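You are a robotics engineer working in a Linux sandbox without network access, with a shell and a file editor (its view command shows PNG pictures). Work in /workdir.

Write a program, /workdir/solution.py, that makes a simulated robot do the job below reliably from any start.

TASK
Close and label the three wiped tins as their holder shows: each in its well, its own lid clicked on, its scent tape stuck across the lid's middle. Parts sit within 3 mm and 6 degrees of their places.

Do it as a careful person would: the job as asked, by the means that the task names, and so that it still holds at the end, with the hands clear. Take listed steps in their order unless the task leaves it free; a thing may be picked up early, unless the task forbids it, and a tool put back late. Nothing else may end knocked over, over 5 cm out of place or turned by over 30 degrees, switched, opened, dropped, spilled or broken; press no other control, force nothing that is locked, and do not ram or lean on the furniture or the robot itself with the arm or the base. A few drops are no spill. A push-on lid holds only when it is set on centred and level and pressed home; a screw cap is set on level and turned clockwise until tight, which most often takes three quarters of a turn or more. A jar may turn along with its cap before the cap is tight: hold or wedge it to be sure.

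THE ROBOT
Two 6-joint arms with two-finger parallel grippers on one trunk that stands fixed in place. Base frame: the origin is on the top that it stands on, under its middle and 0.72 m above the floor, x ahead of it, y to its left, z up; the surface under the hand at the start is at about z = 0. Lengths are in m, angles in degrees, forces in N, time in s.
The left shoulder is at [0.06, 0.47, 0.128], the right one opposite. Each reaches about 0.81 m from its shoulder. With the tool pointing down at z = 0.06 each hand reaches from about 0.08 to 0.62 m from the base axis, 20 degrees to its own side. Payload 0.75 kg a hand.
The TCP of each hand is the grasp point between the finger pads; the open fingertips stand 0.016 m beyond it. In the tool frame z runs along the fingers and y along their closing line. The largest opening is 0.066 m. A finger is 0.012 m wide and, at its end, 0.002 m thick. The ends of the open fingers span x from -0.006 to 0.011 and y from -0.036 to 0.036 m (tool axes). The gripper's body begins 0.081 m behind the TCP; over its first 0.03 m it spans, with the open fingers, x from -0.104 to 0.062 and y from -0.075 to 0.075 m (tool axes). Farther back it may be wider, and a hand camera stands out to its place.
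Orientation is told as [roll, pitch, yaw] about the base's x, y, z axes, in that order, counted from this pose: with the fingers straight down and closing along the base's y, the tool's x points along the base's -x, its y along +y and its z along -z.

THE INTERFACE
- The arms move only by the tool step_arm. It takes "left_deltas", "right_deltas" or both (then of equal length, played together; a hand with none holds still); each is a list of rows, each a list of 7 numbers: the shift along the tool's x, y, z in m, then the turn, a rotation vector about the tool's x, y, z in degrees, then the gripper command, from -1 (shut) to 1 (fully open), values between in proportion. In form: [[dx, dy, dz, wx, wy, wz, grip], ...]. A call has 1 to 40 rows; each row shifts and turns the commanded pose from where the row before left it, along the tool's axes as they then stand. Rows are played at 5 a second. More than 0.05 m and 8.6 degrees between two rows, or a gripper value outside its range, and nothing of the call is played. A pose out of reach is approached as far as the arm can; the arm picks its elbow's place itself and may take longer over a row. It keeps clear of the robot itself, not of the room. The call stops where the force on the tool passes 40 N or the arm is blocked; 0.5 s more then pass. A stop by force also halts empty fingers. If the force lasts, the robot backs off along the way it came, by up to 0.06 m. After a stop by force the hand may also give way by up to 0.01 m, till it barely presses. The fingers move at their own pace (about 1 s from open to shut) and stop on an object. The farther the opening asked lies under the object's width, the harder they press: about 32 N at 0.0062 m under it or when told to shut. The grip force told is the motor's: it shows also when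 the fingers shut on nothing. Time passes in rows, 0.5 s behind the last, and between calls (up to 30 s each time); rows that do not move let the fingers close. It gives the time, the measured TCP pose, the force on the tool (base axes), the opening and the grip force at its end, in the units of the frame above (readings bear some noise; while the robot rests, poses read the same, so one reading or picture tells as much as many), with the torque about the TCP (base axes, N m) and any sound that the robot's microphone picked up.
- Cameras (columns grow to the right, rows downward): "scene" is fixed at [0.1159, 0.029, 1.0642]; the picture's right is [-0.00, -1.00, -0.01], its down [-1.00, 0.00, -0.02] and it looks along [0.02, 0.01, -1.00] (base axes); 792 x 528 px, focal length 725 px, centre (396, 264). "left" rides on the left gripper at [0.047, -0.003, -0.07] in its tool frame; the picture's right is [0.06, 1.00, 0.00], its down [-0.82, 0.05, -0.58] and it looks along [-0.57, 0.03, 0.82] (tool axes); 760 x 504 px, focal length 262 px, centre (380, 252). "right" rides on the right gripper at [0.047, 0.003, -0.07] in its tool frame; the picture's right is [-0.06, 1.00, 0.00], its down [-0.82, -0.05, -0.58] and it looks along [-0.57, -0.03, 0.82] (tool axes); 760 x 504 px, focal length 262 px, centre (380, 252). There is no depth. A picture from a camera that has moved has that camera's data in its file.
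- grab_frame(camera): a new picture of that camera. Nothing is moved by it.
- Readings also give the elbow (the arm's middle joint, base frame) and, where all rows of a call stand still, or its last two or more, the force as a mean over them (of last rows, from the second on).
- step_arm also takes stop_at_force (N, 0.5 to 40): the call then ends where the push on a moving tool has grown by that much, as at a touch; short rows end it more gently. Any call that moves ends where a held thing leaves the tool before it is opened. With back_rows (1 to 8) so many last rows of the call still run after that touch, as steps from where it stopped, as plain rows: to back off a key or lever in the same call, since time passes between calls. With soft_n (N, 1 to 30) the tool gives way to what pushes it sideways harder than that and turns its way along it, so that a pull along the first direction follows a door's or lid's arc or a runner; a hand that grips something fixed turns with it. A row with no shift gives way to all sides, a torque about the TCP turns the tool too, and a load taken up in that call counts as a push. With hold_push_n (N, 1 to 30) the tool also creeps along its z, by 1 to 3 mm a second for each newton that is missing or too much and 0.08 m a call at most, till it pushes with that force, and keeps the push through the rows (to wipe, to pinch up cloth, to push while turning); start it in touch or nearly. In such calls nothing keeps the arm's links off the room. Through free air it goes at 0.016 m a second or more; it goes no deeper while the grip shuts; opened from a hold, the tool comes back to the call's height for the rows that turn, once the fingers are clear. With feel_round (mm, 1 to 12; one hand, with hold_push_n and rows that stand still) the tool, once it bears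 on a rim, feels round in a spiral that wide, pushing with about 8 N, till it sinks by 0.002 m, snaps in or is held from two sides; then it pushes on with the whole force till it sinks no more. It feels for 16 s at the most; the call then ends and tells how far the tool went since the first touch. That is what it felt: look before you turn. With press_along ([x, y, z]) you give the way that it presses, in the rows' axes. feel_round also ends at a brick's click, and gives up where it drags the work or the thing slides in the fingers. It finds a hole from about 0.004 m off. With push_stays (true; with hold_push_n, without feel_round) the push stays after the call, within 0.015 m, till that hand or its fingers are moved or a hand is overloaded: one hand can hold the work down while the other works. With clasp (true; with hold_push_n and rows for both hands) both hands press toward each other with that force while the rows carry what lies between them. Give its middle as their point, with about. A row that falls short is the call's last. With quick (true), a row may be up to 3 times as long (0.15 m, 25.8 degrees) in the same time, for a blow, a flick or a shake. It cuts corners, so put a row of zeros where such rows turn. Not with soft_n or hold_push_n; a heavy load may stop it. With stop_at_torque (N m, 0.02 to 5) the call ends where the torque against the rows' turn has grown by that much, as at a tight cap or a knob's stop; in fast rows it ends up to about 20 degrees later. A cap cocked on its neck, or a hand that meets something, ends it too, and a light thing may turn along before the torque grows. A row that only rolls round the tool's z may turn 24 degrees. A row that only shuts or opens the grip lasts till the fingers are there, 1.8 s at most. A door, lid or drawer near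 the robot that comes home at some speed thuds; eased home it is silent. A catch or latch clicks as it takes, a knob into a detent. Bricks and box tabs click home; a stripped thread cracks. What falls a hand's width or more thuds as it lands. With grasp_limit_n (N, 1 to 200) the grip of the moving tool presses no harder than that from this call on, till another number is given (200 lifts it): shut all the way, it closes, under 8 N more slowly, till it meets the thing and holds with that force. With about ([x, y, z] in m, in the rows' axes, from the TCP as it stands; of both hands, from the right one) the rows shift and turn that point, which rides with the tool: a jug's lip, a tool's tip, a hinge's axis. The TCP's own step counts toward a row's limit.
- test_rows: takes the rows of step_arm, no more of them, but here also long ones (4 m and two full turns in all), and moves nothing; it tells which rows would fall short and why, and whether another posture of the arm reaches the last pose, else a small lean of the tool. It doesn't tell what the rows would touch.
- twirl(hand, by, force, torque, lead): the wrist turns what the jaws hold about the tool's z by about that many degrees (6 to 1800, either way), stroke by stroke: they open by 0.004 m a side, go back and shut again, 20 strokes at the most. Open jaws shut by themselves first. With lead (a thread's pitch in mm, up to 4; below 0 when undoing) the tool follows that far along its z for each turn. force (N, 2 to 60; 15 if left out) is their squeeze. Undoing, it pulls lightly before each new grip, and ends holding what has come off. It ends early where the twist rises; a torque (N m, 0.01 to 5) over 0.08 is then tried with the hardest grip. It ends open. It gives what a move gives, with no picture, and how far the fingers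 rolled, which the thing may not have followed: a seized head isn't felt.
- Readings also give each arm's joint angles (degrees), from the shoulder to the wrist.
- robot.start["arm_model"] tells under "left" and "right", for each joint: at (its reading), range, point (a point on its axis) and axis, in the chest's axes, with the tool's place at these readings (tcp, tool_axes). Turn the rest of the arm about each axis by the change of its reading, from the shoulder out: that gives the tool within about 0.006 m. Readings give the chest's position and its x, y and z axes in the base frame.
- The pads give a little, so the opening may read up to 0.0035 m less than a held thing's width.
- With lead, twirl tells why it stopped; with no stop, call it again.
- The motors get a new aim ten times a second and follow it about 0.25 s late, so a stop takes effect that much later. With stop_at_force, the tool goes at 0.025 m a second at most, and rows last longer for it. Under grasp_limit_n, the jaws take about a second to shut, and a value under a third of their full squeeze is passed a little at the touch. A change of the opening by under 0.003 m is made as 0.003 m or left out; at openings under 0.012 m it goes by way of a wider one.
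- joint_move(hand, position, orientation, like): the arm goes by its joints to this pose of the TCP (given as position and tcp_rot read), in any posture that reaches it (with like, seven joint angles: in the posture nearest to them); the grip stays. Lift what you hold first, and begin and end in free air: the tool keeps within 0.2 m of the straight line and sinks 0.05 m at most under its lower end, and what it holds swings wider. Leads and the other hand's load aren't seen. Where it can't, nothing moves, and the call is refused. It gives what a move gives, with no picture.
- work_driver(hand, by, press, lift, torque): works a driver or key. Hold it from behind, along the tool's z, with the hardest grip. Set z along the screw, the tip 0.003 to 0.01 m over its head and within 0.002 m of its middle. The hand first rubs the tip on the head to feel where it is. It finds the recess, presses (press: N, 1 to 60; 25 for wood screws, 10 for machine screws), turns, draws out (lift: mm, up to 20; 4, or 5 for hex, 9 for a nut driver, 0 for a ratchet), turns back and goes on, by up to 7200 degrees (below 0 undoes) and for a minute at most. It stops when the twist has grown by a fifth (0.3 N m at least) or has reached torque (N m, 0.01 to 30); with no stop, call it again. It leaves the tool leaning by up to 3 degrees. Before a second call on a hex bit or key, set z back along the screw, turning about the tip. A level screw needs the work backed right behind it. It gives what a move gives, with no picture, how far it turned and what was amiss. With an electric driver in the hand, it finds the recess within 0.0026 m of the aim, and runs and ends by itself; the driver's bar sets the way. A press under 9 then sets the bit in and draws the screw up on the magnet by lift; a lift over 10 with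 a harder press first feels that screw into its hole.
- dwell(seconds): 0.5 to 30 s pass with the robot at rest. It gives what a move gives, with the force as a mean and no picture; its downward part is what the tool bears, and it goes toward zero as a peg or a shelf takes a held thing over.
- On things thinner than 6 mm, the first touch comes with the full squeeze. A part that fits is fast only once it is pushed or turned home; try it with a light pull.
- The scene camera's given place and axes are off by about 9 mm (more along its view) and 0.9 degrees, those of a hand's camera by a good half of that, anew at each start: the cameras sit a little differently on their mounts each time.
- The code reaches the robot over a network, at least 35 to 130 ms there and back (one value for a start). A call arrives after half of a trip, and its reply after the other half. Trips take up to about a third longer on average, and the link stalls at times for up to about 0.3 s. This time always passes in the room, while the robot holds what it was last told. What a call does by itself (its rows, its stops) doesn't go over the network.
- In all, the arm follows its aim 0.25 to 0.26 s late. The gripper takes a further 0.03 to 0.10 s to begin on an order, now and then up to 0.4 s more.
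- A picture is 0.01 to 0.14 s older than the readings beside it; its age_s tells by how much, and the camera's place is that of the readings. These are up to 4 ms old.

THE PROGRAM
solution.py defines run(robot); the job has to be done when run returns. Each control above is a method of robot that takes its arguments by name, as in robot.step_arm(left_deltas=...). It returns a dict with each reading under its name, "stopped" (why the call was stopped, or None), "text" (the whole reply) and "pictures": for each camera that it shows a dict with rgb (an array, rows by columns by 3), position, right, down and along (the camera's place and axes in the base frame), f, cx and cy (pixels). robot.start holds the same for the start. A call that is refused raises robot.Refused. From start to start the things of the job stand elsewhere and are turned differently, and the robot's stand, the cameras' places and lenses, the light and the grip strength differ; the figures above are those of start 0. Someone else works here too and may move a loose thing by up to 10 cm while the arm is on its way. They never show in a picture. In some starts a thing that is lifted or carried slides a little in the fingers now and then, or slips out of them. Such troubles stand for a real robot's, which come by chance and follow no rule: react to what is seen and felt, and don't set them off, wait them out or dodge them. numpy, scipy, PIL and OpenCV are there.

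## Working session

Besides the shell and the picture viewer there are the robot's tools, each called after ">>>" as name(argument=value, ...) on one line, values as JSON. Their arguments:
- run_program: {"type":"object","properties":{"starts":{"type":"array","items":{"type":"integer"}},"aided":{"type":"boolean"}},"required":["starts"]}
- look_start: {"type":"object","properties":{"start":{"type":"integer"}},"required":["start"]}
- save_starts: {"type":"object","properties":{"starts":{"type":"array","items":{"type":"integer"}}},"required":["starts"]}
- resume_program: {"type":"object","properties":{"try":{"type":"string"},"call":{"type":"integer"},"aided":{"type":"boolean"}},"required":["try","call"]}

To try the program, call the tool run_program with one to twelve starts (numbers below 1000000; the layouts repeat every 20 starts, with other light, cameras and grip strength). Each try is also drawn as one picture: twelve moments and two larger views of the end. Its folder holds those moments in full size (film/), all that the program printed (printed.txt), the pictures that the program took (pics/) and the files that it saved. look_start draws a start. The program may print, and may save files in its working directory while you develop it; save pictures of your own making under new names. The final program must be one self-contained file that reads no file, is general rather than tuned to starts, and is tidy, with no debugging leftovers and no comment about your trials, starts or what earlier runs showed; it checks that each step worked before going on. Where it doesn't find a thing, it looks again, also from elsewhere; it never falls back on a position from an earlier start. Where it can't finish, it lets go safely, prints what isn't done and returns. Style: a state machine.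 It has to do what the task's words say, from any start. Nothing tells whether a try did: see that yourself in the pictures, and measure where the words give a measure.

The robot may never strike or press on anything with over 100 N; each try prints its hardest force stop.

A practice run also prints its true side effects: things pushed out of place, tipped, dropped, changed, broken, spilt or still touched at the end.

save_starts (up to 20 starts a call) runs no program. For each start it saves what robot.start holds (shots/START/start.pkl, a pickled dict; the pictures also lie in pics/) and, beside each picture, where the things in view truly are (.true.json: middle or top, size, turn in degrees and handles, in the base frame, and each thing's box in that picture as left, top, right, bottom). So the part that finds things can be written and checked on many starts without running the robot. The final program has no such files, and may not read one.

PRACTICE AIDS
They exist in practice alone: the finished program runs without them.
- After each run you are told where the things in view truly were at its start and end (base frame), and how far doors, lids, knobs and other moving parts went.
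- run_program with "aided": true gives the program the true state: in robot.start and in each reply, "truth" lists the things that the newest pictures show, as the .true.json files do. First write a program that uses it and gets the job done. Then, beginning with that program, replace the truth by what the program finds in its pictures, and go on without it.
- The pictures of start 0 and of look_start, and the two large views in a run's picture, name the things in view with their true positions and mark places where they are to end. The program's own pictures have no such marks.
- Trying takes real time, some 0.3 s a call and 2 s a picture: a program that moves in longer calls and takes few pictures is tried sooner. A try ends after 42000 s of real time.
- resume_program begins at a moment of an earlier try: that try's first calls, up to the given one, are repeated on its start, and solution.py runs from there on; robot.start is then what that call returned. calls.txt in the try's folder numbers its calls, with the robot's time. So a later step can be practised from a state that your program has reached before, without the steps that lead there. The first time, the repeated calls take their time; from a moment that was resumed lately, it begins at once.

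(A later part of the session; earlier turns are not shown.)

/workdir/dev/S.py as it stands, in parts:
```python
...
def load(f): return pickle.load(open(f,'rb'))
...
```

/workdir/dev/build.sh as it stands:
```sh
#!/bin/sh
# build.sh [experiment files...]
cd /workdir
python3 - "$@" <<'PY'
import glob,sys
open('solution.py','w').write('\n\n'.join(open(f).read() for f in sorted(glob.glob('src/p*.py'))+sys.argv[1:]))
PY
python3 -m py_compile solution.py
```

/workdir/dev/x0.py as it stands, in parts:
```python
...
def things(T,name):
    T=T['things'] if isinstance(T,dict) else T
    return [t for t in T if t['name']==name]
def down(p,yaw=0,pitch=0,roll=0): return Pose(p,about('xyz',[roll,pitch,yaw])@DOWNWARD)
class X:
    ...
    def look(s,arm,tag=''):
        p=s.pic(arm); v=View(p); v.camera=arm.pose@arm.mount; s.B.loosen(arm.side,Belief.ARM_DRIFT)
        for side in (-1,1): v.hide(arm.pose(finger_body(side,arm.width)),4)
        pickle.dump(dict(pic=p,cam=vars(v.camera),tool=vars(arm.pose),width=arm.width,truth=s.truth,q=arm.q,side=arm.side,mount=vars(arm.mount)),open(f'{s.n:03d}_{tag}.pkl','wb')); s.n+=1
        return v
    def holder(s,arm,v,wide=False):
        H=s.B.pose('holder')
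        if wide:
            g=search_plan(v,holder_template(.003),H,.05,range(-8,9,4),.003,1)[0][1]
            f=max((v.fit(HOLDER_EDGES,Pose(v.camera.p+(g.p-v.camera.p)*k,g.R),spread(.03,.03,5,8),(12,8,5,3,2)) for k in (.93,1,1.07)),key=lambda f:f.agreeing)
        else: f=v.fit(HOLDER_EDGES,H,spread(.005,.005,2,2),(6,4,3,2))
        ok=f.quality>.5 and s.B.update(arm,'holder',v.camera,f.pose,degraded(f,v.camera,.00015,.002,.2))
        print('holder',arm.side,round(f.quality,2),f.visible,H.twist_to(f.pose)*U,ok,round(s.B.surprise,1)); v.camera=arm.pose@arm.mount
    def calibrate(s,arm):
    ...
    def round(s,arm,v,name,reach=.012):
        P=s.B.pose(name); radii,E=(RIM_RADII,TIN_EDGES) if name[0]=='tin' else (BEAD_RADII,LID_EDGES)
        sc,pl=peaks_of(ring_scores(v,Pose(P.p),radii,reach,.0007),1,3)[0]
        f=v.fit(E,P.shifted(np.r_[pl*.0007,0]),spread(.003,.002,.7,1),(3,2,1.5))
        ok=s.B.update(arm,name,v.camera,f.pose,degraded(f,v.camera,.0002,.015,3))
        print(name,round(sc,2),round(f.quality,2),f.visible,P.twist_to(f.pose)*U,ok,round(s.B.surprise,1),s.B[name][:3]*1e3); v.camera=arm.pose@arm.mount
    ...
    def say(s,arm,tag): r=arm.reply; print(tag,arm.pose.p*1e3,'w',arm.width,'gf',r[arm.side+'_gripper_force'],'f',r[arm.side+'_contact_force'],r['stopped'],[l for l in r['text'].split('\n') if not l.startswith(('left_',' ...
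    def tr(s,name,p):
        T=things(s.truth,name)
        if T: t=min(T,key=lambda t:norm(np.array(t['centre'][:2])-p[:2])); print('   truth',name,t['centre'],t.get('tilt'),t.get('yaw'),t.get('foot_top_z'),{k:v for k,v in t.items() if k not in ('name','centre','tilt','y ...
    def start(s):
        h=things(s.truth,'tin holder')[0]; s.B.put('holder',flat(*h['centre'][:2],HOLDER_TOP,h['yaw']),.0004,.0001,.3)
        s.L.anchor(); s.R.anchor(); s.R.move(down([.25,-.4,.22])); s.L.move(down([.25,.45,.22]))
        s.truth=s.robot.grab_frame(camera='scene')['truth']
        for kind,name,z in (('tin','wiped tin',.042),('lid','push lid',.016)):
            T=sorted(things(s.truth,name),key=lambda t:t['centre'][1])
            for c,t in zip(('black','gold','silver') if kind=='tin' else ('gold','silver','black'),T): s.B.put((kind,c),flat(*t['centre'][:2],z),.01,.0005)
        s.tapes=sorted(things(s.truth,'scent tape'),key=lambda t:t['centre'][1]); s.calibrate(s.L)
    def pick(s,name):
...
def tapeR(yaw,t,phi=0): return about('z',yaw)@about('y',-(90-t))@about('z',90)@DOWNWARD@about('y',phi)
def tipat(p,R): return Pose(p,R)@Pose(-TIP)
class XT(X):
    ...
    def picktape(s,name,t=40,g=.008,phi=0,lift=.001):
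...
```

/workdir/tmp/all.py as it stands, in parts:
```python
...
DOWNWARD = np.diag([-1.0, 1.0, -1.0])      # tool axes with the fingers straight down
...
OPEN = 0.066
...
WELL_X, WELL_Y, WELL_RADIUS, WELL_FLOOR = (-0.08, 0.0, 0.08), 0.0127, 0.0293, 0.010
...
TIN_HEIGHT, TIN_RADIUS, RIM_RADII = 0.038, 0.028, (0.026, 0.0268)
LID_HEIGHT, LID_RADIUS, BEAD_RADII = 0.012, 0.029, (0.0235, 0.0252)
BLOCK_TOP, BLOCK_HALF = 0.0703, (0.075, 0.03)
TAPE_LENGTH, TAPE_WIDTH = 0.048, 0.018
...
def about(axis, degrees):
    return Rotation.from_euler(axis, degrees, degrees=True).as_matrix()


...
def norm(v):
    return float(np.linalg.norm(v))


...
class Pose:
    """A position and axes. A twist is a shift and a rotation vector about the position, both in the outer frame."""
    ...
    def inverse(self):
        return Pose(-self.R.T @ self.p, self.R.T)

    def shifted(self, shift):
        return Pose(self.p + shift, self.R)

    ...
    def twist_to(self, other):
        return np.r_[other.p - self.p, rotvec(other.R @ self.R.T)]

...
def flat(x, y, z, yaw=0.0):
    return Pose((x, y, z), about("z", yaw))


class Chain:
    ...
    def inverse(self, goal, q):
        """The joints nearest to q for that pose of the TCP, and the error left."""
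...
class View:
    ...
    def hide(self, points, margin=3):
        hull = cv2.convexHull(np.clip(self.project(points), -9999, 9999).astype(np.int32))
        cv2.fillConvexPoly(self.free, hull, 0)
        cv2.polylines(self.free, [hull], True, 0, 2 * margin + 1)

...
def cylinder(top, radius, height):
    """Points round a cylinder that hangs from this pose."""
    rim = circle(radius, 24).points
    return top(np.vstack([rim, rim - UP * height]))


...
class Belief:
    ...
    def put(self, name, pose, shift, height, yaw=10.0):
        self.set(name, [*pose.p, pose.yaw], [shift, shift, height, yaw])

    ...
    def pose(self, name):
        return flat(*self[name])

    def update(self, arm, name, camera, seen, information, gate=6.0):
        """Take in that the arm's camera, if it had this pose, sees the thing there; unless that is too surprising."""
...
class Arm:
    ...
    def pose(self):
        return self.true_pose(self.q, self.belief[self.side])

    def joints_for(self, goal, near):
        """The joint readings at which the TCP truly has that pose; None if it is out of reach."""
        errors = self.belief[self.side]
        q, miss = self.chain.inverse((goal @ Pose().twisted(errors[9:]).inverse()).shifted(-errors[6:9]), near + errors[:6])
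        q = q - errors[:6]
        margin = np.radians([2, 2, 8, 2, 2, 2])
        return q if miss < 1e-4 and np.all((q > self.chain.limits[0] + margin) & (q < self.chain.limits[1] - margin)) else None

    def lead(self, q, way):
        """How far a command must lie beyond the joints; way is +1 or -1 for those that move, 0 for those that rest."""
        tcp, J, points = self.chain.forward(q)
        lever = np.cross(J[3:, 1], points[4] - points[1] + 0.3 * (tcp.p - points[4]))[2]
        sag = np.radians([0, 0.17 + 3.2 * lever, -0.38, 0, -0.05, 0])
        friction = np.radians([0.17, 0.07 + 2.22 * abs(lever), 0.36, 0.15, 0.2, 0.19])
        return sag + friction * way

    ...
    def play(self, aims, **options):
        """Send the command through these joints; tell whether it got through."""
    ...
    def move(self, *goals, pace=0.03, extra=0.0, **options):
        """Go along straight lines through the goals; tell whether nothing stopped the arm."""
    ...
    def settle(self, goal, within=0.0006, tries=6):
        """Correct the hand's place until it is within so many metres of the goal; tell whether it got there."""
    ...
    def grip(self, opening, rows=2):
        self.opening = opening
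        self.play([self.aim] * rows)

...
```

View /workdir/tmp/v.png

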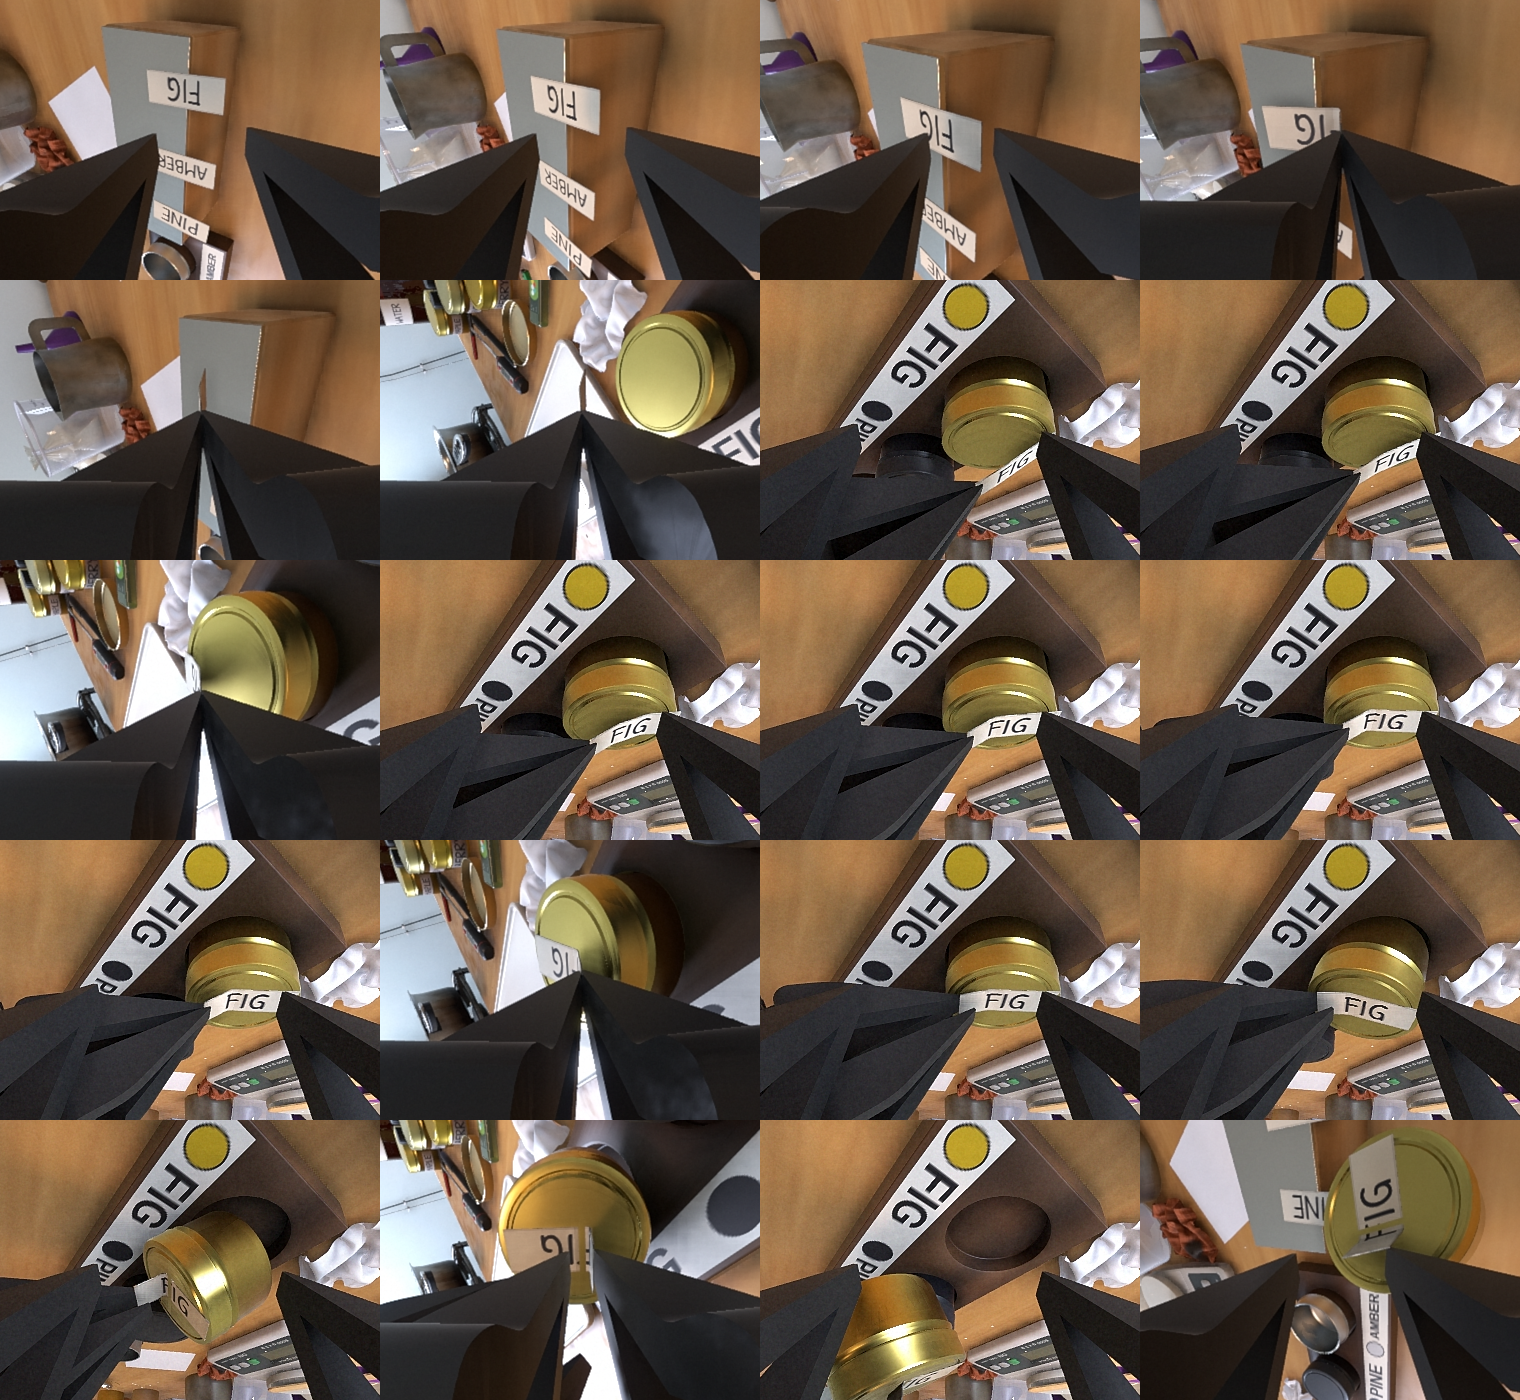

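```bash
cd /workdir
cat >> dev/x0.py <<'EOF'
def dump(s,f):
    pickle.dump(dict(B=vars(s.B),arms=[{k:(vars(v) if isinstance(v,Pose) else v) for k,v in vars(a).items() if k in ('aim','anchored','opening','mount')} for a in (s.L,s.R)],model=s.robot.start['arm_model']),open(f,'wb'))
def restore(robot,f):
    d=pickle.load(open(f,'rb')); robot.start['arm_model']=d['model']; s=XT(robot); vars(s.B).update(d['B'])
    for a,v in zip((s.L,s.R),d['arms']): vars(a).update(v); a.mount=Pose(**v['mount'])
    return s
EOF
cat > dev/e9.py <<'EOF'
def run(robot):
    s=XT(robot); s.start(); A=s.L; B=s.B
    A.move(down([.25,.45,.2])); s.calibrate(s.R); s.R.move(down([.25,-.3,.2]))
    for n,t in zip(('FIG','AMBER','PINE'),s.tapes): B.put(n,flat(*t['centre'][:2],BLOCK_TOP,t['yaw']),.005,.0003,3)
    def refind(name,label):
        s.truth=robot.grab_frame(camera='scene')['truth']; taken=[B.pose(k).p for k in B.index if isinstance(k,tuple) and k[0]==name[0] and k!=name]
        for t in things(s.truth,label):
            if min(norm(p[:2]-t['centre'][:2]) for p in taken)>.02: B.put(name,flat(*t['centre'][:2],t['foot_top_z'][1]),.005,.0005)
    for colour,wx in (('gold',-.08),('black',0),('silver',.08)):
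        held,h=s.pick(('tin',colour)); held=Pose([h.p[0],0,held.p[2]],held.R)
        W=lambda z,dx=0: Pose(B.pose('holder')([wx,WELL_Y,0])+[dx,0,z+TIN_HEIGHT])@held.inverse()
        A.move(W(.04,.045)); v=s.look(A,'well'); v.hide(cylinder(A.pose@held,TIN_RADIUS,TIN_HEIGHT)); s.holder(A,v)
        A.move(W(.01)); A.settle(W(.003)); A.move(W(-.015),pace=.004); s.say(A,'in')
        A.move(A.pose); A.grip(OPEN,3); A.move(A.pose.shifted([0,0,.05])); B.put(('tin',colour),Pose(B.pose('holder')([wx,WELL_Y,.026])),.002,.0003)
        s.round(A,s.look(A,'seated'),('tin',colour),.005); s.tr('wiped tin',A.pose.p)
    for k,(colour,wx) in enumerate((('gold',-.08),('black',0),('silver',.08))):
        for attempt in range(2):
            held,h=s.pick(('lid',colour))
            if A.width>.055: break
            A.opening=OPEN; A.move(down([.25,.25,.2])); refind(('lid',colour),'push lid')
        held=Pose([h.p[0],0,held.p[2]],held.R)
        W=lambda z,dx=0: Pose(B.pose(('tin',colour)).p+[dx,0,z+LID_HEIGHT])@held.inverse()
        A.move(W(.03,.055)); v=s.look(A,'tin'); v.hide(cylinder(A.pose@held,LID_RADIUS,LID_HEIGHT)); s.round(A,v,('tin',colour),.004)
        A.move(W(.01)); A.settle(W(.003)); A.move(W(-.014),pace=.003); s.say(A,'on'); print(A.pose.twist_to(W(0))*U)
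        A.move(A.pose); A.grip(OPEN,3); A.move(A.pose.shifted([0,0,.04])); B.put(('lid',colour),Pose(B.pose(('tin',colour)).p+[0,0,.003]),.001,.001)
        s.round(A,s.look(A,'lid_on'),('lid',colour),.004); s.tr('push lid',A.pose.p); C=B.pose(('lid',colour)).p; C[2]=.05
        A.grip(0,3); A.settle(tipat(C+[0,0,.005],DOWNWARD),.001)
        a0=A.aim
        for d in (0,.004,.008,.012,.016,.020,.024,.028):
            q=A.joints_for(tipat(C-[0,0,d],DOWNWARD),A.q); A.play([q+A.lead(q,np.sign(q-A.q)*[0,1,0,0,0,0])]*2); s.say(A,f'd{d}')
            if 'snap' in A.reply['text'] or A.reply['stopped']: break
        A.move(A.pose.shifted([0,0,.03])); s.tr('push lid',A.pose.p); B.put(('lid',colour),Pose(C),.001,.0003)
    A.opening=OPEN; A.move(down([.25,.4,.2])); dump(s,'state.pkl')
EOF
dev/build.sh dev/x0.py dev/e9.py
```

```text
(no output)
```

>>> run_program(starts=[0], aided=true)

```text
start 0: the program ran to its end; ended at 222 s after 186 calls; force stops 0; side effects: none; picture: runs/013_start0/film.png
truly, at the start (base frame, m): tin holder middle [0.263, 0.105, 0.011], turned -88.0 degrees; wiped tin middle [0.339, 0.393, 0.023], turned -86.0 degrees; scent tape middle [0.253, -0.18, 0.07], turned 5.0 degrees; wiped tin middle [0.344, 0.317, 0.023], turned -86.0 degrees; scent tape middle [0.249, -0.084, 0.07], turned -2.0 degrees; wiped tin middle [0.334, 0.469, 0.023], turned -86.0 degrees; scent tape middle [0.251, -0.132, 0.07], turned 3.0 degrees; push lid middle [0.264, 0.312, 0.01], turned -86.0 degrees; push lid middle [0.254, 0.464, 0.01], turned -86.0 degrees; push lid middle [0.259, 0.388, 0.01], turned -86.0 degrees; tape block middle [0.278, -0.131, 0.035], turned -88.0 degrees; paper tissue middle [0.415, -0.087, 0.0], its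 own corners [[0.343, -0.074, 0.0], [0.397, -0.158, 0.0], [0.487, -0.101, 0.0], [0.433, -0.017, 0.0]], 100% lying open; crumpled tissue middle [0.355, 0.224, 0.009], its own corners [[0.328, 0.26, 0.006], [0.334, 0.197, 0.0], [0.382, 0.194, 0.0], [0.376, 0.249, 0.001]], 61% lying open; scale light button middle [0.462, 0.033, 0.024], slid to -0.0 (shut 0.0, open 0.001); lighter middle [0.444, 0.268, 0.006], turned -60.0 degrees; scale tare button middle [0.46, 0.05, 0.024], slid to -0.0 (shut 0.0, open 0.001)
truly, at the end (base frame, m): tin holder middle [0.263, 0.105, 0.011], turned -88.0 degrees; wiped tin middle [0.273, 0.184, 0.029], turned -87.0 degrees; scent tape middle [0.253, -0.18, 0.07], turned 5.0 degrees; wiped tin middle [0.276, 0.105, 0.029], turned -86.0 degrees; scent tape middle [0.249, -0.084, 0.07], turned -2.0 degrees; wiped tin middle [0.279, 0.024, 0.029], turned -85.0 degrees; scent tape middle [0.251, -0.132, 0.07], turned 3.0 degrees; push lid middle [0.273, 0.184, 0.044], turned -86.0 degrees; push lid middle [0.276, 0.105, 0.044], turned -87.0 degrees; push lid middle [0.279, 0.024, 0.044], turned -89.0 degrees; enamel tray middle [0.299, 0.39, 0.005], turned -86.0 degrees; spoon middle [0.34, -0.285, 0.009], turned 6.0 degrees; fresh tissue middle [0.329, -0.4, 0.001], its own corners [[0.28, -0.345, 0.001], [0.27, -0.444, 0.0], [0.373, -0.455, 0.0], [0.382, -0.356, 0.0]], 100% lying open; tape block middle [0.278, -0.131, 0.035], turned -88.0 degrees; probe thermometer middle [0.501, 0.43, 0.009], turned 22.0 degrees; crumpled tissue middle [0.355, 0.224, 0.009], its own corners [[0.328, 0.26, 0.006], [0.334, 0.197, 0.0], [0.382, 0.194, 0.0], [0.376, 0.249, 0.001]], 61% lying open
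truly, parts that move: scale light button slides from 0 (shut) to 1 (open) mm: -0 at the start, -0 to -0 on the way, -0 at the end; scale tare button slides from 0 (shut) to 1 (open) mm: -0 at the start, -0 to -0 on the way, -0 at the end; lighter button slides from 0 (shut) to 4 (open) mm: -0 at the start, -0 to -0 on the way, -0 at the end; scale power button slides from 0 (shut) to 1 (open) mm: -0 at the start, -0 to -0 on the way, -0 at the end; thermometer power button slides from 0 (shut) to 1 (open) mm: -0 at the start, -0 to -0 on the way, -0 at the end; thermometer hold button slides from 0 (shut) to 1 (open) mm: -0 at the start, -0 to -0 on the way, -0 at the end
0.3 [256.07 464.67  16.07]
at [259.96 464.39  23.27] w 0.0659 gf 0.0 f [-3.3, -0.4, -3.5] None []
shut [260.36 464.37  23.2 ] w 0.0578 gf 31.2 f [-0.3, 0.4, 0.1] None []
inhand 0.53 168 [3.9  0.   7.19] [ 0.29  0.44 -0.13  0.73 -4.35 -0.01]
up [261.47 465.66 100.76] w 0.0578 gf 31.4 f [1.6, -1.3, -7.8] None []
   truth push lid [0.255, 0.466, 0.088] 0 -87.0 [0.081, 0.094] {}
   est [257.56 465.67  93.57] [257.27 466.11  93.7 ]
('tin', 'black') 0.68 0.65 100 [-1.15 -0.26 -0.44 -0.   -0.02  0.  ] True 1.3 [276.13 106.21  48.03]
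on [280.82 105.91  58.94] w 0.0578 gf 30.9 f [1.2, -1.7, 15.5] None []
[-0.51  0.3   8.29  0.47  0.45 -0.15]
('lid', 'black') 0.73 0.56 180 [0.49 0.67 1.36 0.01 0.16 0.  ] True 1.1 [276.63 106.69  51.44]
   truth push lid [0.277, 0.106, 0.045] 0 -87.0 [0.039, 0.051] {}
d0 [280.88 105.9   67.85] w 0.0 gf 24.8 f [0.5, -1.0, 3.6] None []
d0.004 [281.65 104.99  67.1 ] w 0.0 gf 24.7 f [3.3, -4.2, 14.0] None []
d0.008 [281.82 104.68  67.  ] w 0.0 gf 25.8 f [1.9, -4.3, 17.2] None []
d0.012 [281.18 104.78  65.67] w 0.0 gf 25.0 f [-0.2, -0.6, 20.6] None ['heard: snap']
   truth push lid [0.277, 0.106, 0.045] 0 -87.0 [0.039, 0.051] {}
('lid', 'silver') 0.75 0.61 180 [-0.46  0.18  1.   -0.1  -0.24  0.  ] True 0.5 [258.85 388.2   16.06]
('lid', 'silver') 0.76 0.45 180 [ 3.24  0.84 -0.09 -0.28  0.03  0.  ] False 7.0 [258.85 388.2   16.06]
at [262.42 388.35  23.07] w 0.0659 gf 0.1 f [0.7, -0.8, 2.7] None []
shut [262.12 388.57  22.88] w 0.0578 gf 31.6 f [3.9, -0.4, 5.7] None []
inhand 0.53 167 [3.55 0.   7.02] [-0.47 -0.76 -0.86 -0.49 -2.48 -0.  ]
up [261.6  389.55 100.09] w 0.0578 gf 31.1 f [1.5, -0.3, -6.8] None []
   truth push lid [0.259, 0.39, 0.088] 1 -87.0 [0.081, 0.094] {}
   est [258.06 389.55  93.07] [258.52 388.79  93.93]
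('tin', 'silver') 0.7 0.47 108 [ 0.   -0.2   0.92  0.04  0.02  0.  ] True 0.5 [279.92  25.    48.03]
on [282.43  23.92  65.92] w 0.0578 gf 31.0 f [-0.9, 1.5, 18.1] None []
[0.59 1.08 1.13 0.93 0.38 0.  ]
('lid', 'silver') 0.75 0.58 180 [ 3.43  0.44  0.59  0.14  0.11 -0.  ] True 2.7 [281.87  25.25  51.62]
   truth push lid [0.28, 0.025, 0.049] 9 -88.0 [0.037, 0.06] {}
d0 [285.32  25.55  70.38] w 0.0 gf 25.4 f [-2.4, 4.7, 6.4] None []
d0.004 [285.76  24.65  66.42] w 0.0 gf 25.5 f [-2.5, 2.6, 7.8] None []
d0.008 [286.14  24.15  65.98] w 0.0 gf 24.6 f [2.9, -5.2, 14.8] None []
d0.012 [286.22  23.84  65.22] w 0.0 gf 25.3 f [0.2, -0.6, 18.3] None ['heard: snap']
   truth push lid [0.28, 0.025, 0.049] 9 -88.0 [0.037, 0.06] {}
```

```bash
cd /workdir && cat > dev/e10.py <<'EOF'
def run(robot):
    s=restore(robot,'/workdir/runs/013_start0/state.pkl'); A=s.R; B=s.B; L=s.L
    for name,colour,t,az,g in (('FIG','gold',40,50,.007),('PINE','black',45,45,.007),('AMBER','silver',45,40,.005)):
        held=s.picktape(name,40,g); C=B.pose(('lid',colour)).p; u=about('z',az)[:,0]; side=about('z',az)[:,1]
        free=TAPE_LENGTH-g
        def G(h,t,back=0): return tipat(C+u*(-TAPE_LENGTH/2+g+back)+[0,0,h],tapeR(az,t))
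        A.move(tipat(C+[-.01,-.08,.09],tapeR(az,t)),G(.06,t)); s.round(A,s.look(A,'lid'),('lid',colour),.004); C=B.pose(('lid',colour)).p
        Rl=about('z',az)@about('y',30)@about('z',-90)@DOWNWARD
        L.opening=OPEN; L.move(tipat(C+u*.07+[0,0,.09],Rl),tipat(C+u*.035+[0,0,.05],Rl))
        h0=free*np.sin(np.radians(t+4))
        for k,h in enumerate([h0+.004,h0-.003,h0*.6,h0*.35,.005]):
            a=min(h,h0); G1=G(h,t,free-np.sqrt(free**2-a**2)*(1 if h>=h0 else .99))
            A.move(G1,pace=.004)
            if k==0: A.settle(G1,.0006); s.look(A,'own0')
            s.say(A,f'h{h:.3f}')
            if k in (0,1,4): s.look(L,f'side{k}'); s.tr('scent tape',C)
        s.look(A,'own_low'); print('C',C*1e3); s.tr('push lid',C)
        L.grip(0,3); P=C+u*.006; L.move(tipat(P+[0,0,.006],Rl),pace=.01); L.settle(tipat(P+[0,0,.006],Rl),.001); L.move(tipat(P-[0,0,.004],Rl),pace=.003); s.say(L,'pin')
        G0=A.pose; A.opening=.013; A.move(G0.shifted(-G0.R[:,1]*np.sign(-G0.R[2,1])*.006),pace=.002); s.say(A,'open'); s.say(L,'pin'); s.look(A,'open'); s.tr('scent tape',C)
        G0=A.pose
        for d in (.004,.008,.014,.025):
            A.move(G0.shifted(-u*d),pace=.002); s.say(A,f'back{d}'); s.look(A,'back'); s.tr('scent tape',C)
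        A.move(A.pose.shifted(-u*.02+[0,0,.04])); s.say(L,'pin'); L.move(tipat(P+[0,0,.012],Rl),pace=.006)
        for d in (-.008,-.019,.018):
            P=C+u*d; L.move(tipat(P+[0,0,.008],Rl),pace=.01); L.move(tipat(P-[0,0,.003],Rl),tipat(P+[0,0,.008],Rl),pace=.004)
        A.move(tipat([.24,-.15,.18],tapeR(0,70)))
        L.opening=OPEN; L.move(down(C+[0,0,.06])); s.look(L,'end'); s.tr('scent tape',C); s.tr('push lid',C)
        L.move(down([.25,.35,.2]))
EOF
dev/build.sh dev/x0.py dev/e10.py
```

```text
(no output)
```

>>> resume_program(try="013_start0", call=186, aided=true)

```text
start 0: the program ran to its end; ended at 437 s after 181 calls; force stops 0; side effects: none; picture: runs/014_start0/film.png
truly, at the start (base frame, m): tin holder middle [0.263, 0.105, 0.011], turned -88.0 degrees; wiped tin middle [0.339, 0.393, 0.023], turned -86.0 degrees; scent tape middle [0.253, -0.18, 0.07], turned 5.0 degrees; wiped tin middle [0.344, 0.317, 0.023], turned -86.0 degrees; scent tape middle [0.249, -0.084, 0.07], turned -2.0 degrees; wiped tin middle [0.334, 0.469, 0.023], turned -86.0 degrees; scent tape middle [0.251, -0.132, 0.07], turned 3.0 degrees; push lid middle [0.264, 0.312, 0.01], turned -86.0 degrees; push lid middle [0.254, 0.464, 0.01], turned -86.0 degrees; push lid middle [0.259, 0.388, 0.01], turned -86.0 degrees; tape block middle [0.278, -0.131, 0.035], turned -88.0 degrees; paper tissue middle [0.415, -0.087, 0.0], its own corners [[0.343, -0.074, 0.0], [0.397, -0.158, 0.0], [0.487, -0.101, 0.0], [0.433, -0.017, 0.0]], 100% lying open; crumpled tissue middle [0.355, 0.224, 0.009], its own corners [[0.328, 0.26, 0.006], [0.334, 0.197, 0.0], [0.382, 0.194, 0.0], [0.376, 0.249, 0.001]], 61% lying open; scale light button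 middle [0.462, 0.033, 0.024], slid to -0.0 (shut 0.0, open 0.001); lighter middle [0.444, 0.268, 0.006], turned -60.0 degrees; scale tare button middle [0.46, 0.05, 0.024], slid to -0.0 (shut 0.0, open 0.001)
truly, at the end (base frame, m): tin holder middle [0.263, 0.104, 0.011], turned -88.0 degrees; wiped tin middle [0.272, 0.184, 0.029], turned -87.0 degrees; scent tape middle [0.275, 0.186, 0.05], turned 47.0 degrees; wiped tin middle [0.275, 0.104, 0.029], turned -86.0 degrees; scent tape middle [0.278, 0.107, 0.05], turned 45.0 degrees; wiped tin middle [0.279, 0.024, 0.029], turned -83.0 degrees; scent tape middle [0.283, 0.023, 0.05], turned 51.0 degrees; push lid middle [0.272, 0.184, 0.044], turned -86.0 degrees; push lid middle [0.275, 0.104, 0.044], turned -86.0 degrees; push lid middle [0.279, 0.024, 0.044], turned -87.0 degrees; tape block middle [0.283, -0.131, 0.035], turned -88.0 degrees; enamel tray middle [0.299, 0.39, 0.005], turned -86.0 degrees; crumpled tissue middle [0.355, 0.224, 0.009], its own corners [[0.328, 0.26, 0.006], [0.334, 0.197, 0.0], [0.382, 0.194, 0.0], [0.376, 0.249, 0.001]], 61% lying open; spoon middle [0.34, -0.285, 0.009], turned 6.0 degrees; paper tissue middle [0.415, -0.087, 0.0], its own corners [[0.343, -0.074, 0.0], [0.397, -0.158, 0.0], [0.487, -0.101, 0.0], [0.433, -0.017, 0.0]], 100% lying open; probe thermometer middle [0.501, 0.43, 0.009], turned 22.0 degrees
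truly, parts that move: scale light button slides from 0 (shut) to 1 (open) mm: -0 at the start, -0 to -0 on the way, -0 at the end; scale tare button slides from 0 (shut) to 1 (open) mm: -0 at the start, -0 to -0 on the way, -0 at the end; lighter button slides from 0 (shut) to 4 (open) mm: -0 at the start, -0 to -0 on the way, -0 at the end; scale power button slides from 0 (shut) to 1 (open) mm: -0 at the start, -0 to -0 on the way, -0 at the end
 {}
   truth push lid [0.275, 0.104, 0.044] 0 -86.0 [0.038, 0.05] {}
AMBER 0.86 96 [ 1.28  0.09  1.12  0.06 -0.3  -0.16] True 0.6 [ 252.64 -131.73   70.32    2.78]
AMBER 0.92 96 [-2.23 -1.19  0.68  0.06 -0.22  0.21] True 1.9 [ 252.79 -132.37   70.28    2.75]
at [ 221.1  -130.18   81.29] w 0.022 gf 0.1 f [-0.5, 4.7, -1.9] None []
[ 0.32 -0.49  0.27 -0.11 -0.19 -0.11]
shut [ 221.59 -129.77   85.99] w 0.0002 gf 31.5 f [-2.7, 1.2, 5.6] None []
   truth scent tape [0.256, -0.131, 0.074] 0 3.0 [0.07, 0.078] {}
up [ 221.24 -130.32  133.55] w 0.0 gf 30.7 f [1.6, -1.3, -8.9] None []
   truth scent tape [0.25, -0.132, 0.109] 45 2.0 [0.092, 0.126] {}
   est [ 248.9  -132.8   110.82] 39.40291438769927 [ 3.81  0.   35.68]
('lid', 'silver') 0.75 0.64 154 [-2.6  -0.68 -0.08 -0.15 -0.1  -0.  ] True 1.6 [280.99  25.05  49.98]
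h0.036 [266.67  16.8   97.47] w 0.0 gf 31.1 f [-1.0, -0.4, -1.9] None []
   truth scent tape [0.289, 0.028, 0.07] 50 58.0 [0.05, 0.089] {}
h0.029 [264.91  16.03  92.13] w 0.0 gf 30.7 f [1.1, 2.3, 5.1] None []
   truth scent tape [0.288, 0.029, 0.067] 41 56.0 [0.05, 0.084] {}
h0.019 [259.82  12.09  82.  ] w 0.0 gf 30.5 f [0.6, 3.1, 4.4] None []
h0.011 [257.74   9.92  73.97] w 0.0 gf 30.8 f [1.3, 2.0, 5.4] None []
h0.005 [257.18  10.05  71.55] w 0.0 gf 30.2 f [0.0, 1.5, 7.6] None []
   truth scent tape [0.285, 0.025, 0.057] 8 49.0 [0.05, 0.063] {}
C [280.99  25.05  49.98]
   truth push lid [0.279, 0.024, 0.044] 0 -88.0 [0.038, 0.05] {}
pin [294.2   31.61  65.47] w 0.0 gf 22.5 f [1.2, 1.4, 12.0] None []
open [259.92  12.63  74.57] w 0.0129 gf 0.0 f [-1.3, -6.8, -3.0] None []
pin [294.2   31.61  65.47] w 0.0 gf 22.5 f [1.2, 1.4, 12.0] None []
   truth scent tape [0.284, 0.025, 0.056] 1 51.0 [0.05, 0.062] {}
back0.004 [257.23  11.33  74.07] w 0.0129 gf 0.0 f [4.3, 13.9, -4.2] None []
   truth scent tape [0.284, 0.024, 0.055] 1 51.0 [0.05, 0.06] {}
back0.008 [253.62   8.65  73.47] w 0.0129 gf 0.0 f [3.3, 13.5, -4.4] None []
   truth scent tape [0.283, 0.023, 0.05] 1 51.0 [0.05, 0.05] {}
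back0.014 [249.09   4.97  73.56] w 0.0129 gf 0.0 f [4.1, 14.4, -4.9] None []
   truth scent tape [0.283, 0.023, 0.05] 1 51.0 [0.05, 0.05] {}
back0.025 [240.36  -2.6   74.23] w 0.0129 gf 0.1 f [2.8, 13.5, -4.1] None []
   truth scent tape [0.283, 0.023, 0.05] 1 51.0 [0.05, 0.05] {}
pin [294.2   31.61  65.47] w 0.0 gf 22.5 f [1.2, 1.4, 12.0] None []
   truth scent tape [0.283, 0.023, 0.05] 0 51.0 [0.05, 0.05] {}
   truth push lid [0.279, 0.024, 0.044] 0 -87.0 [0.038, 0.05] {}
```

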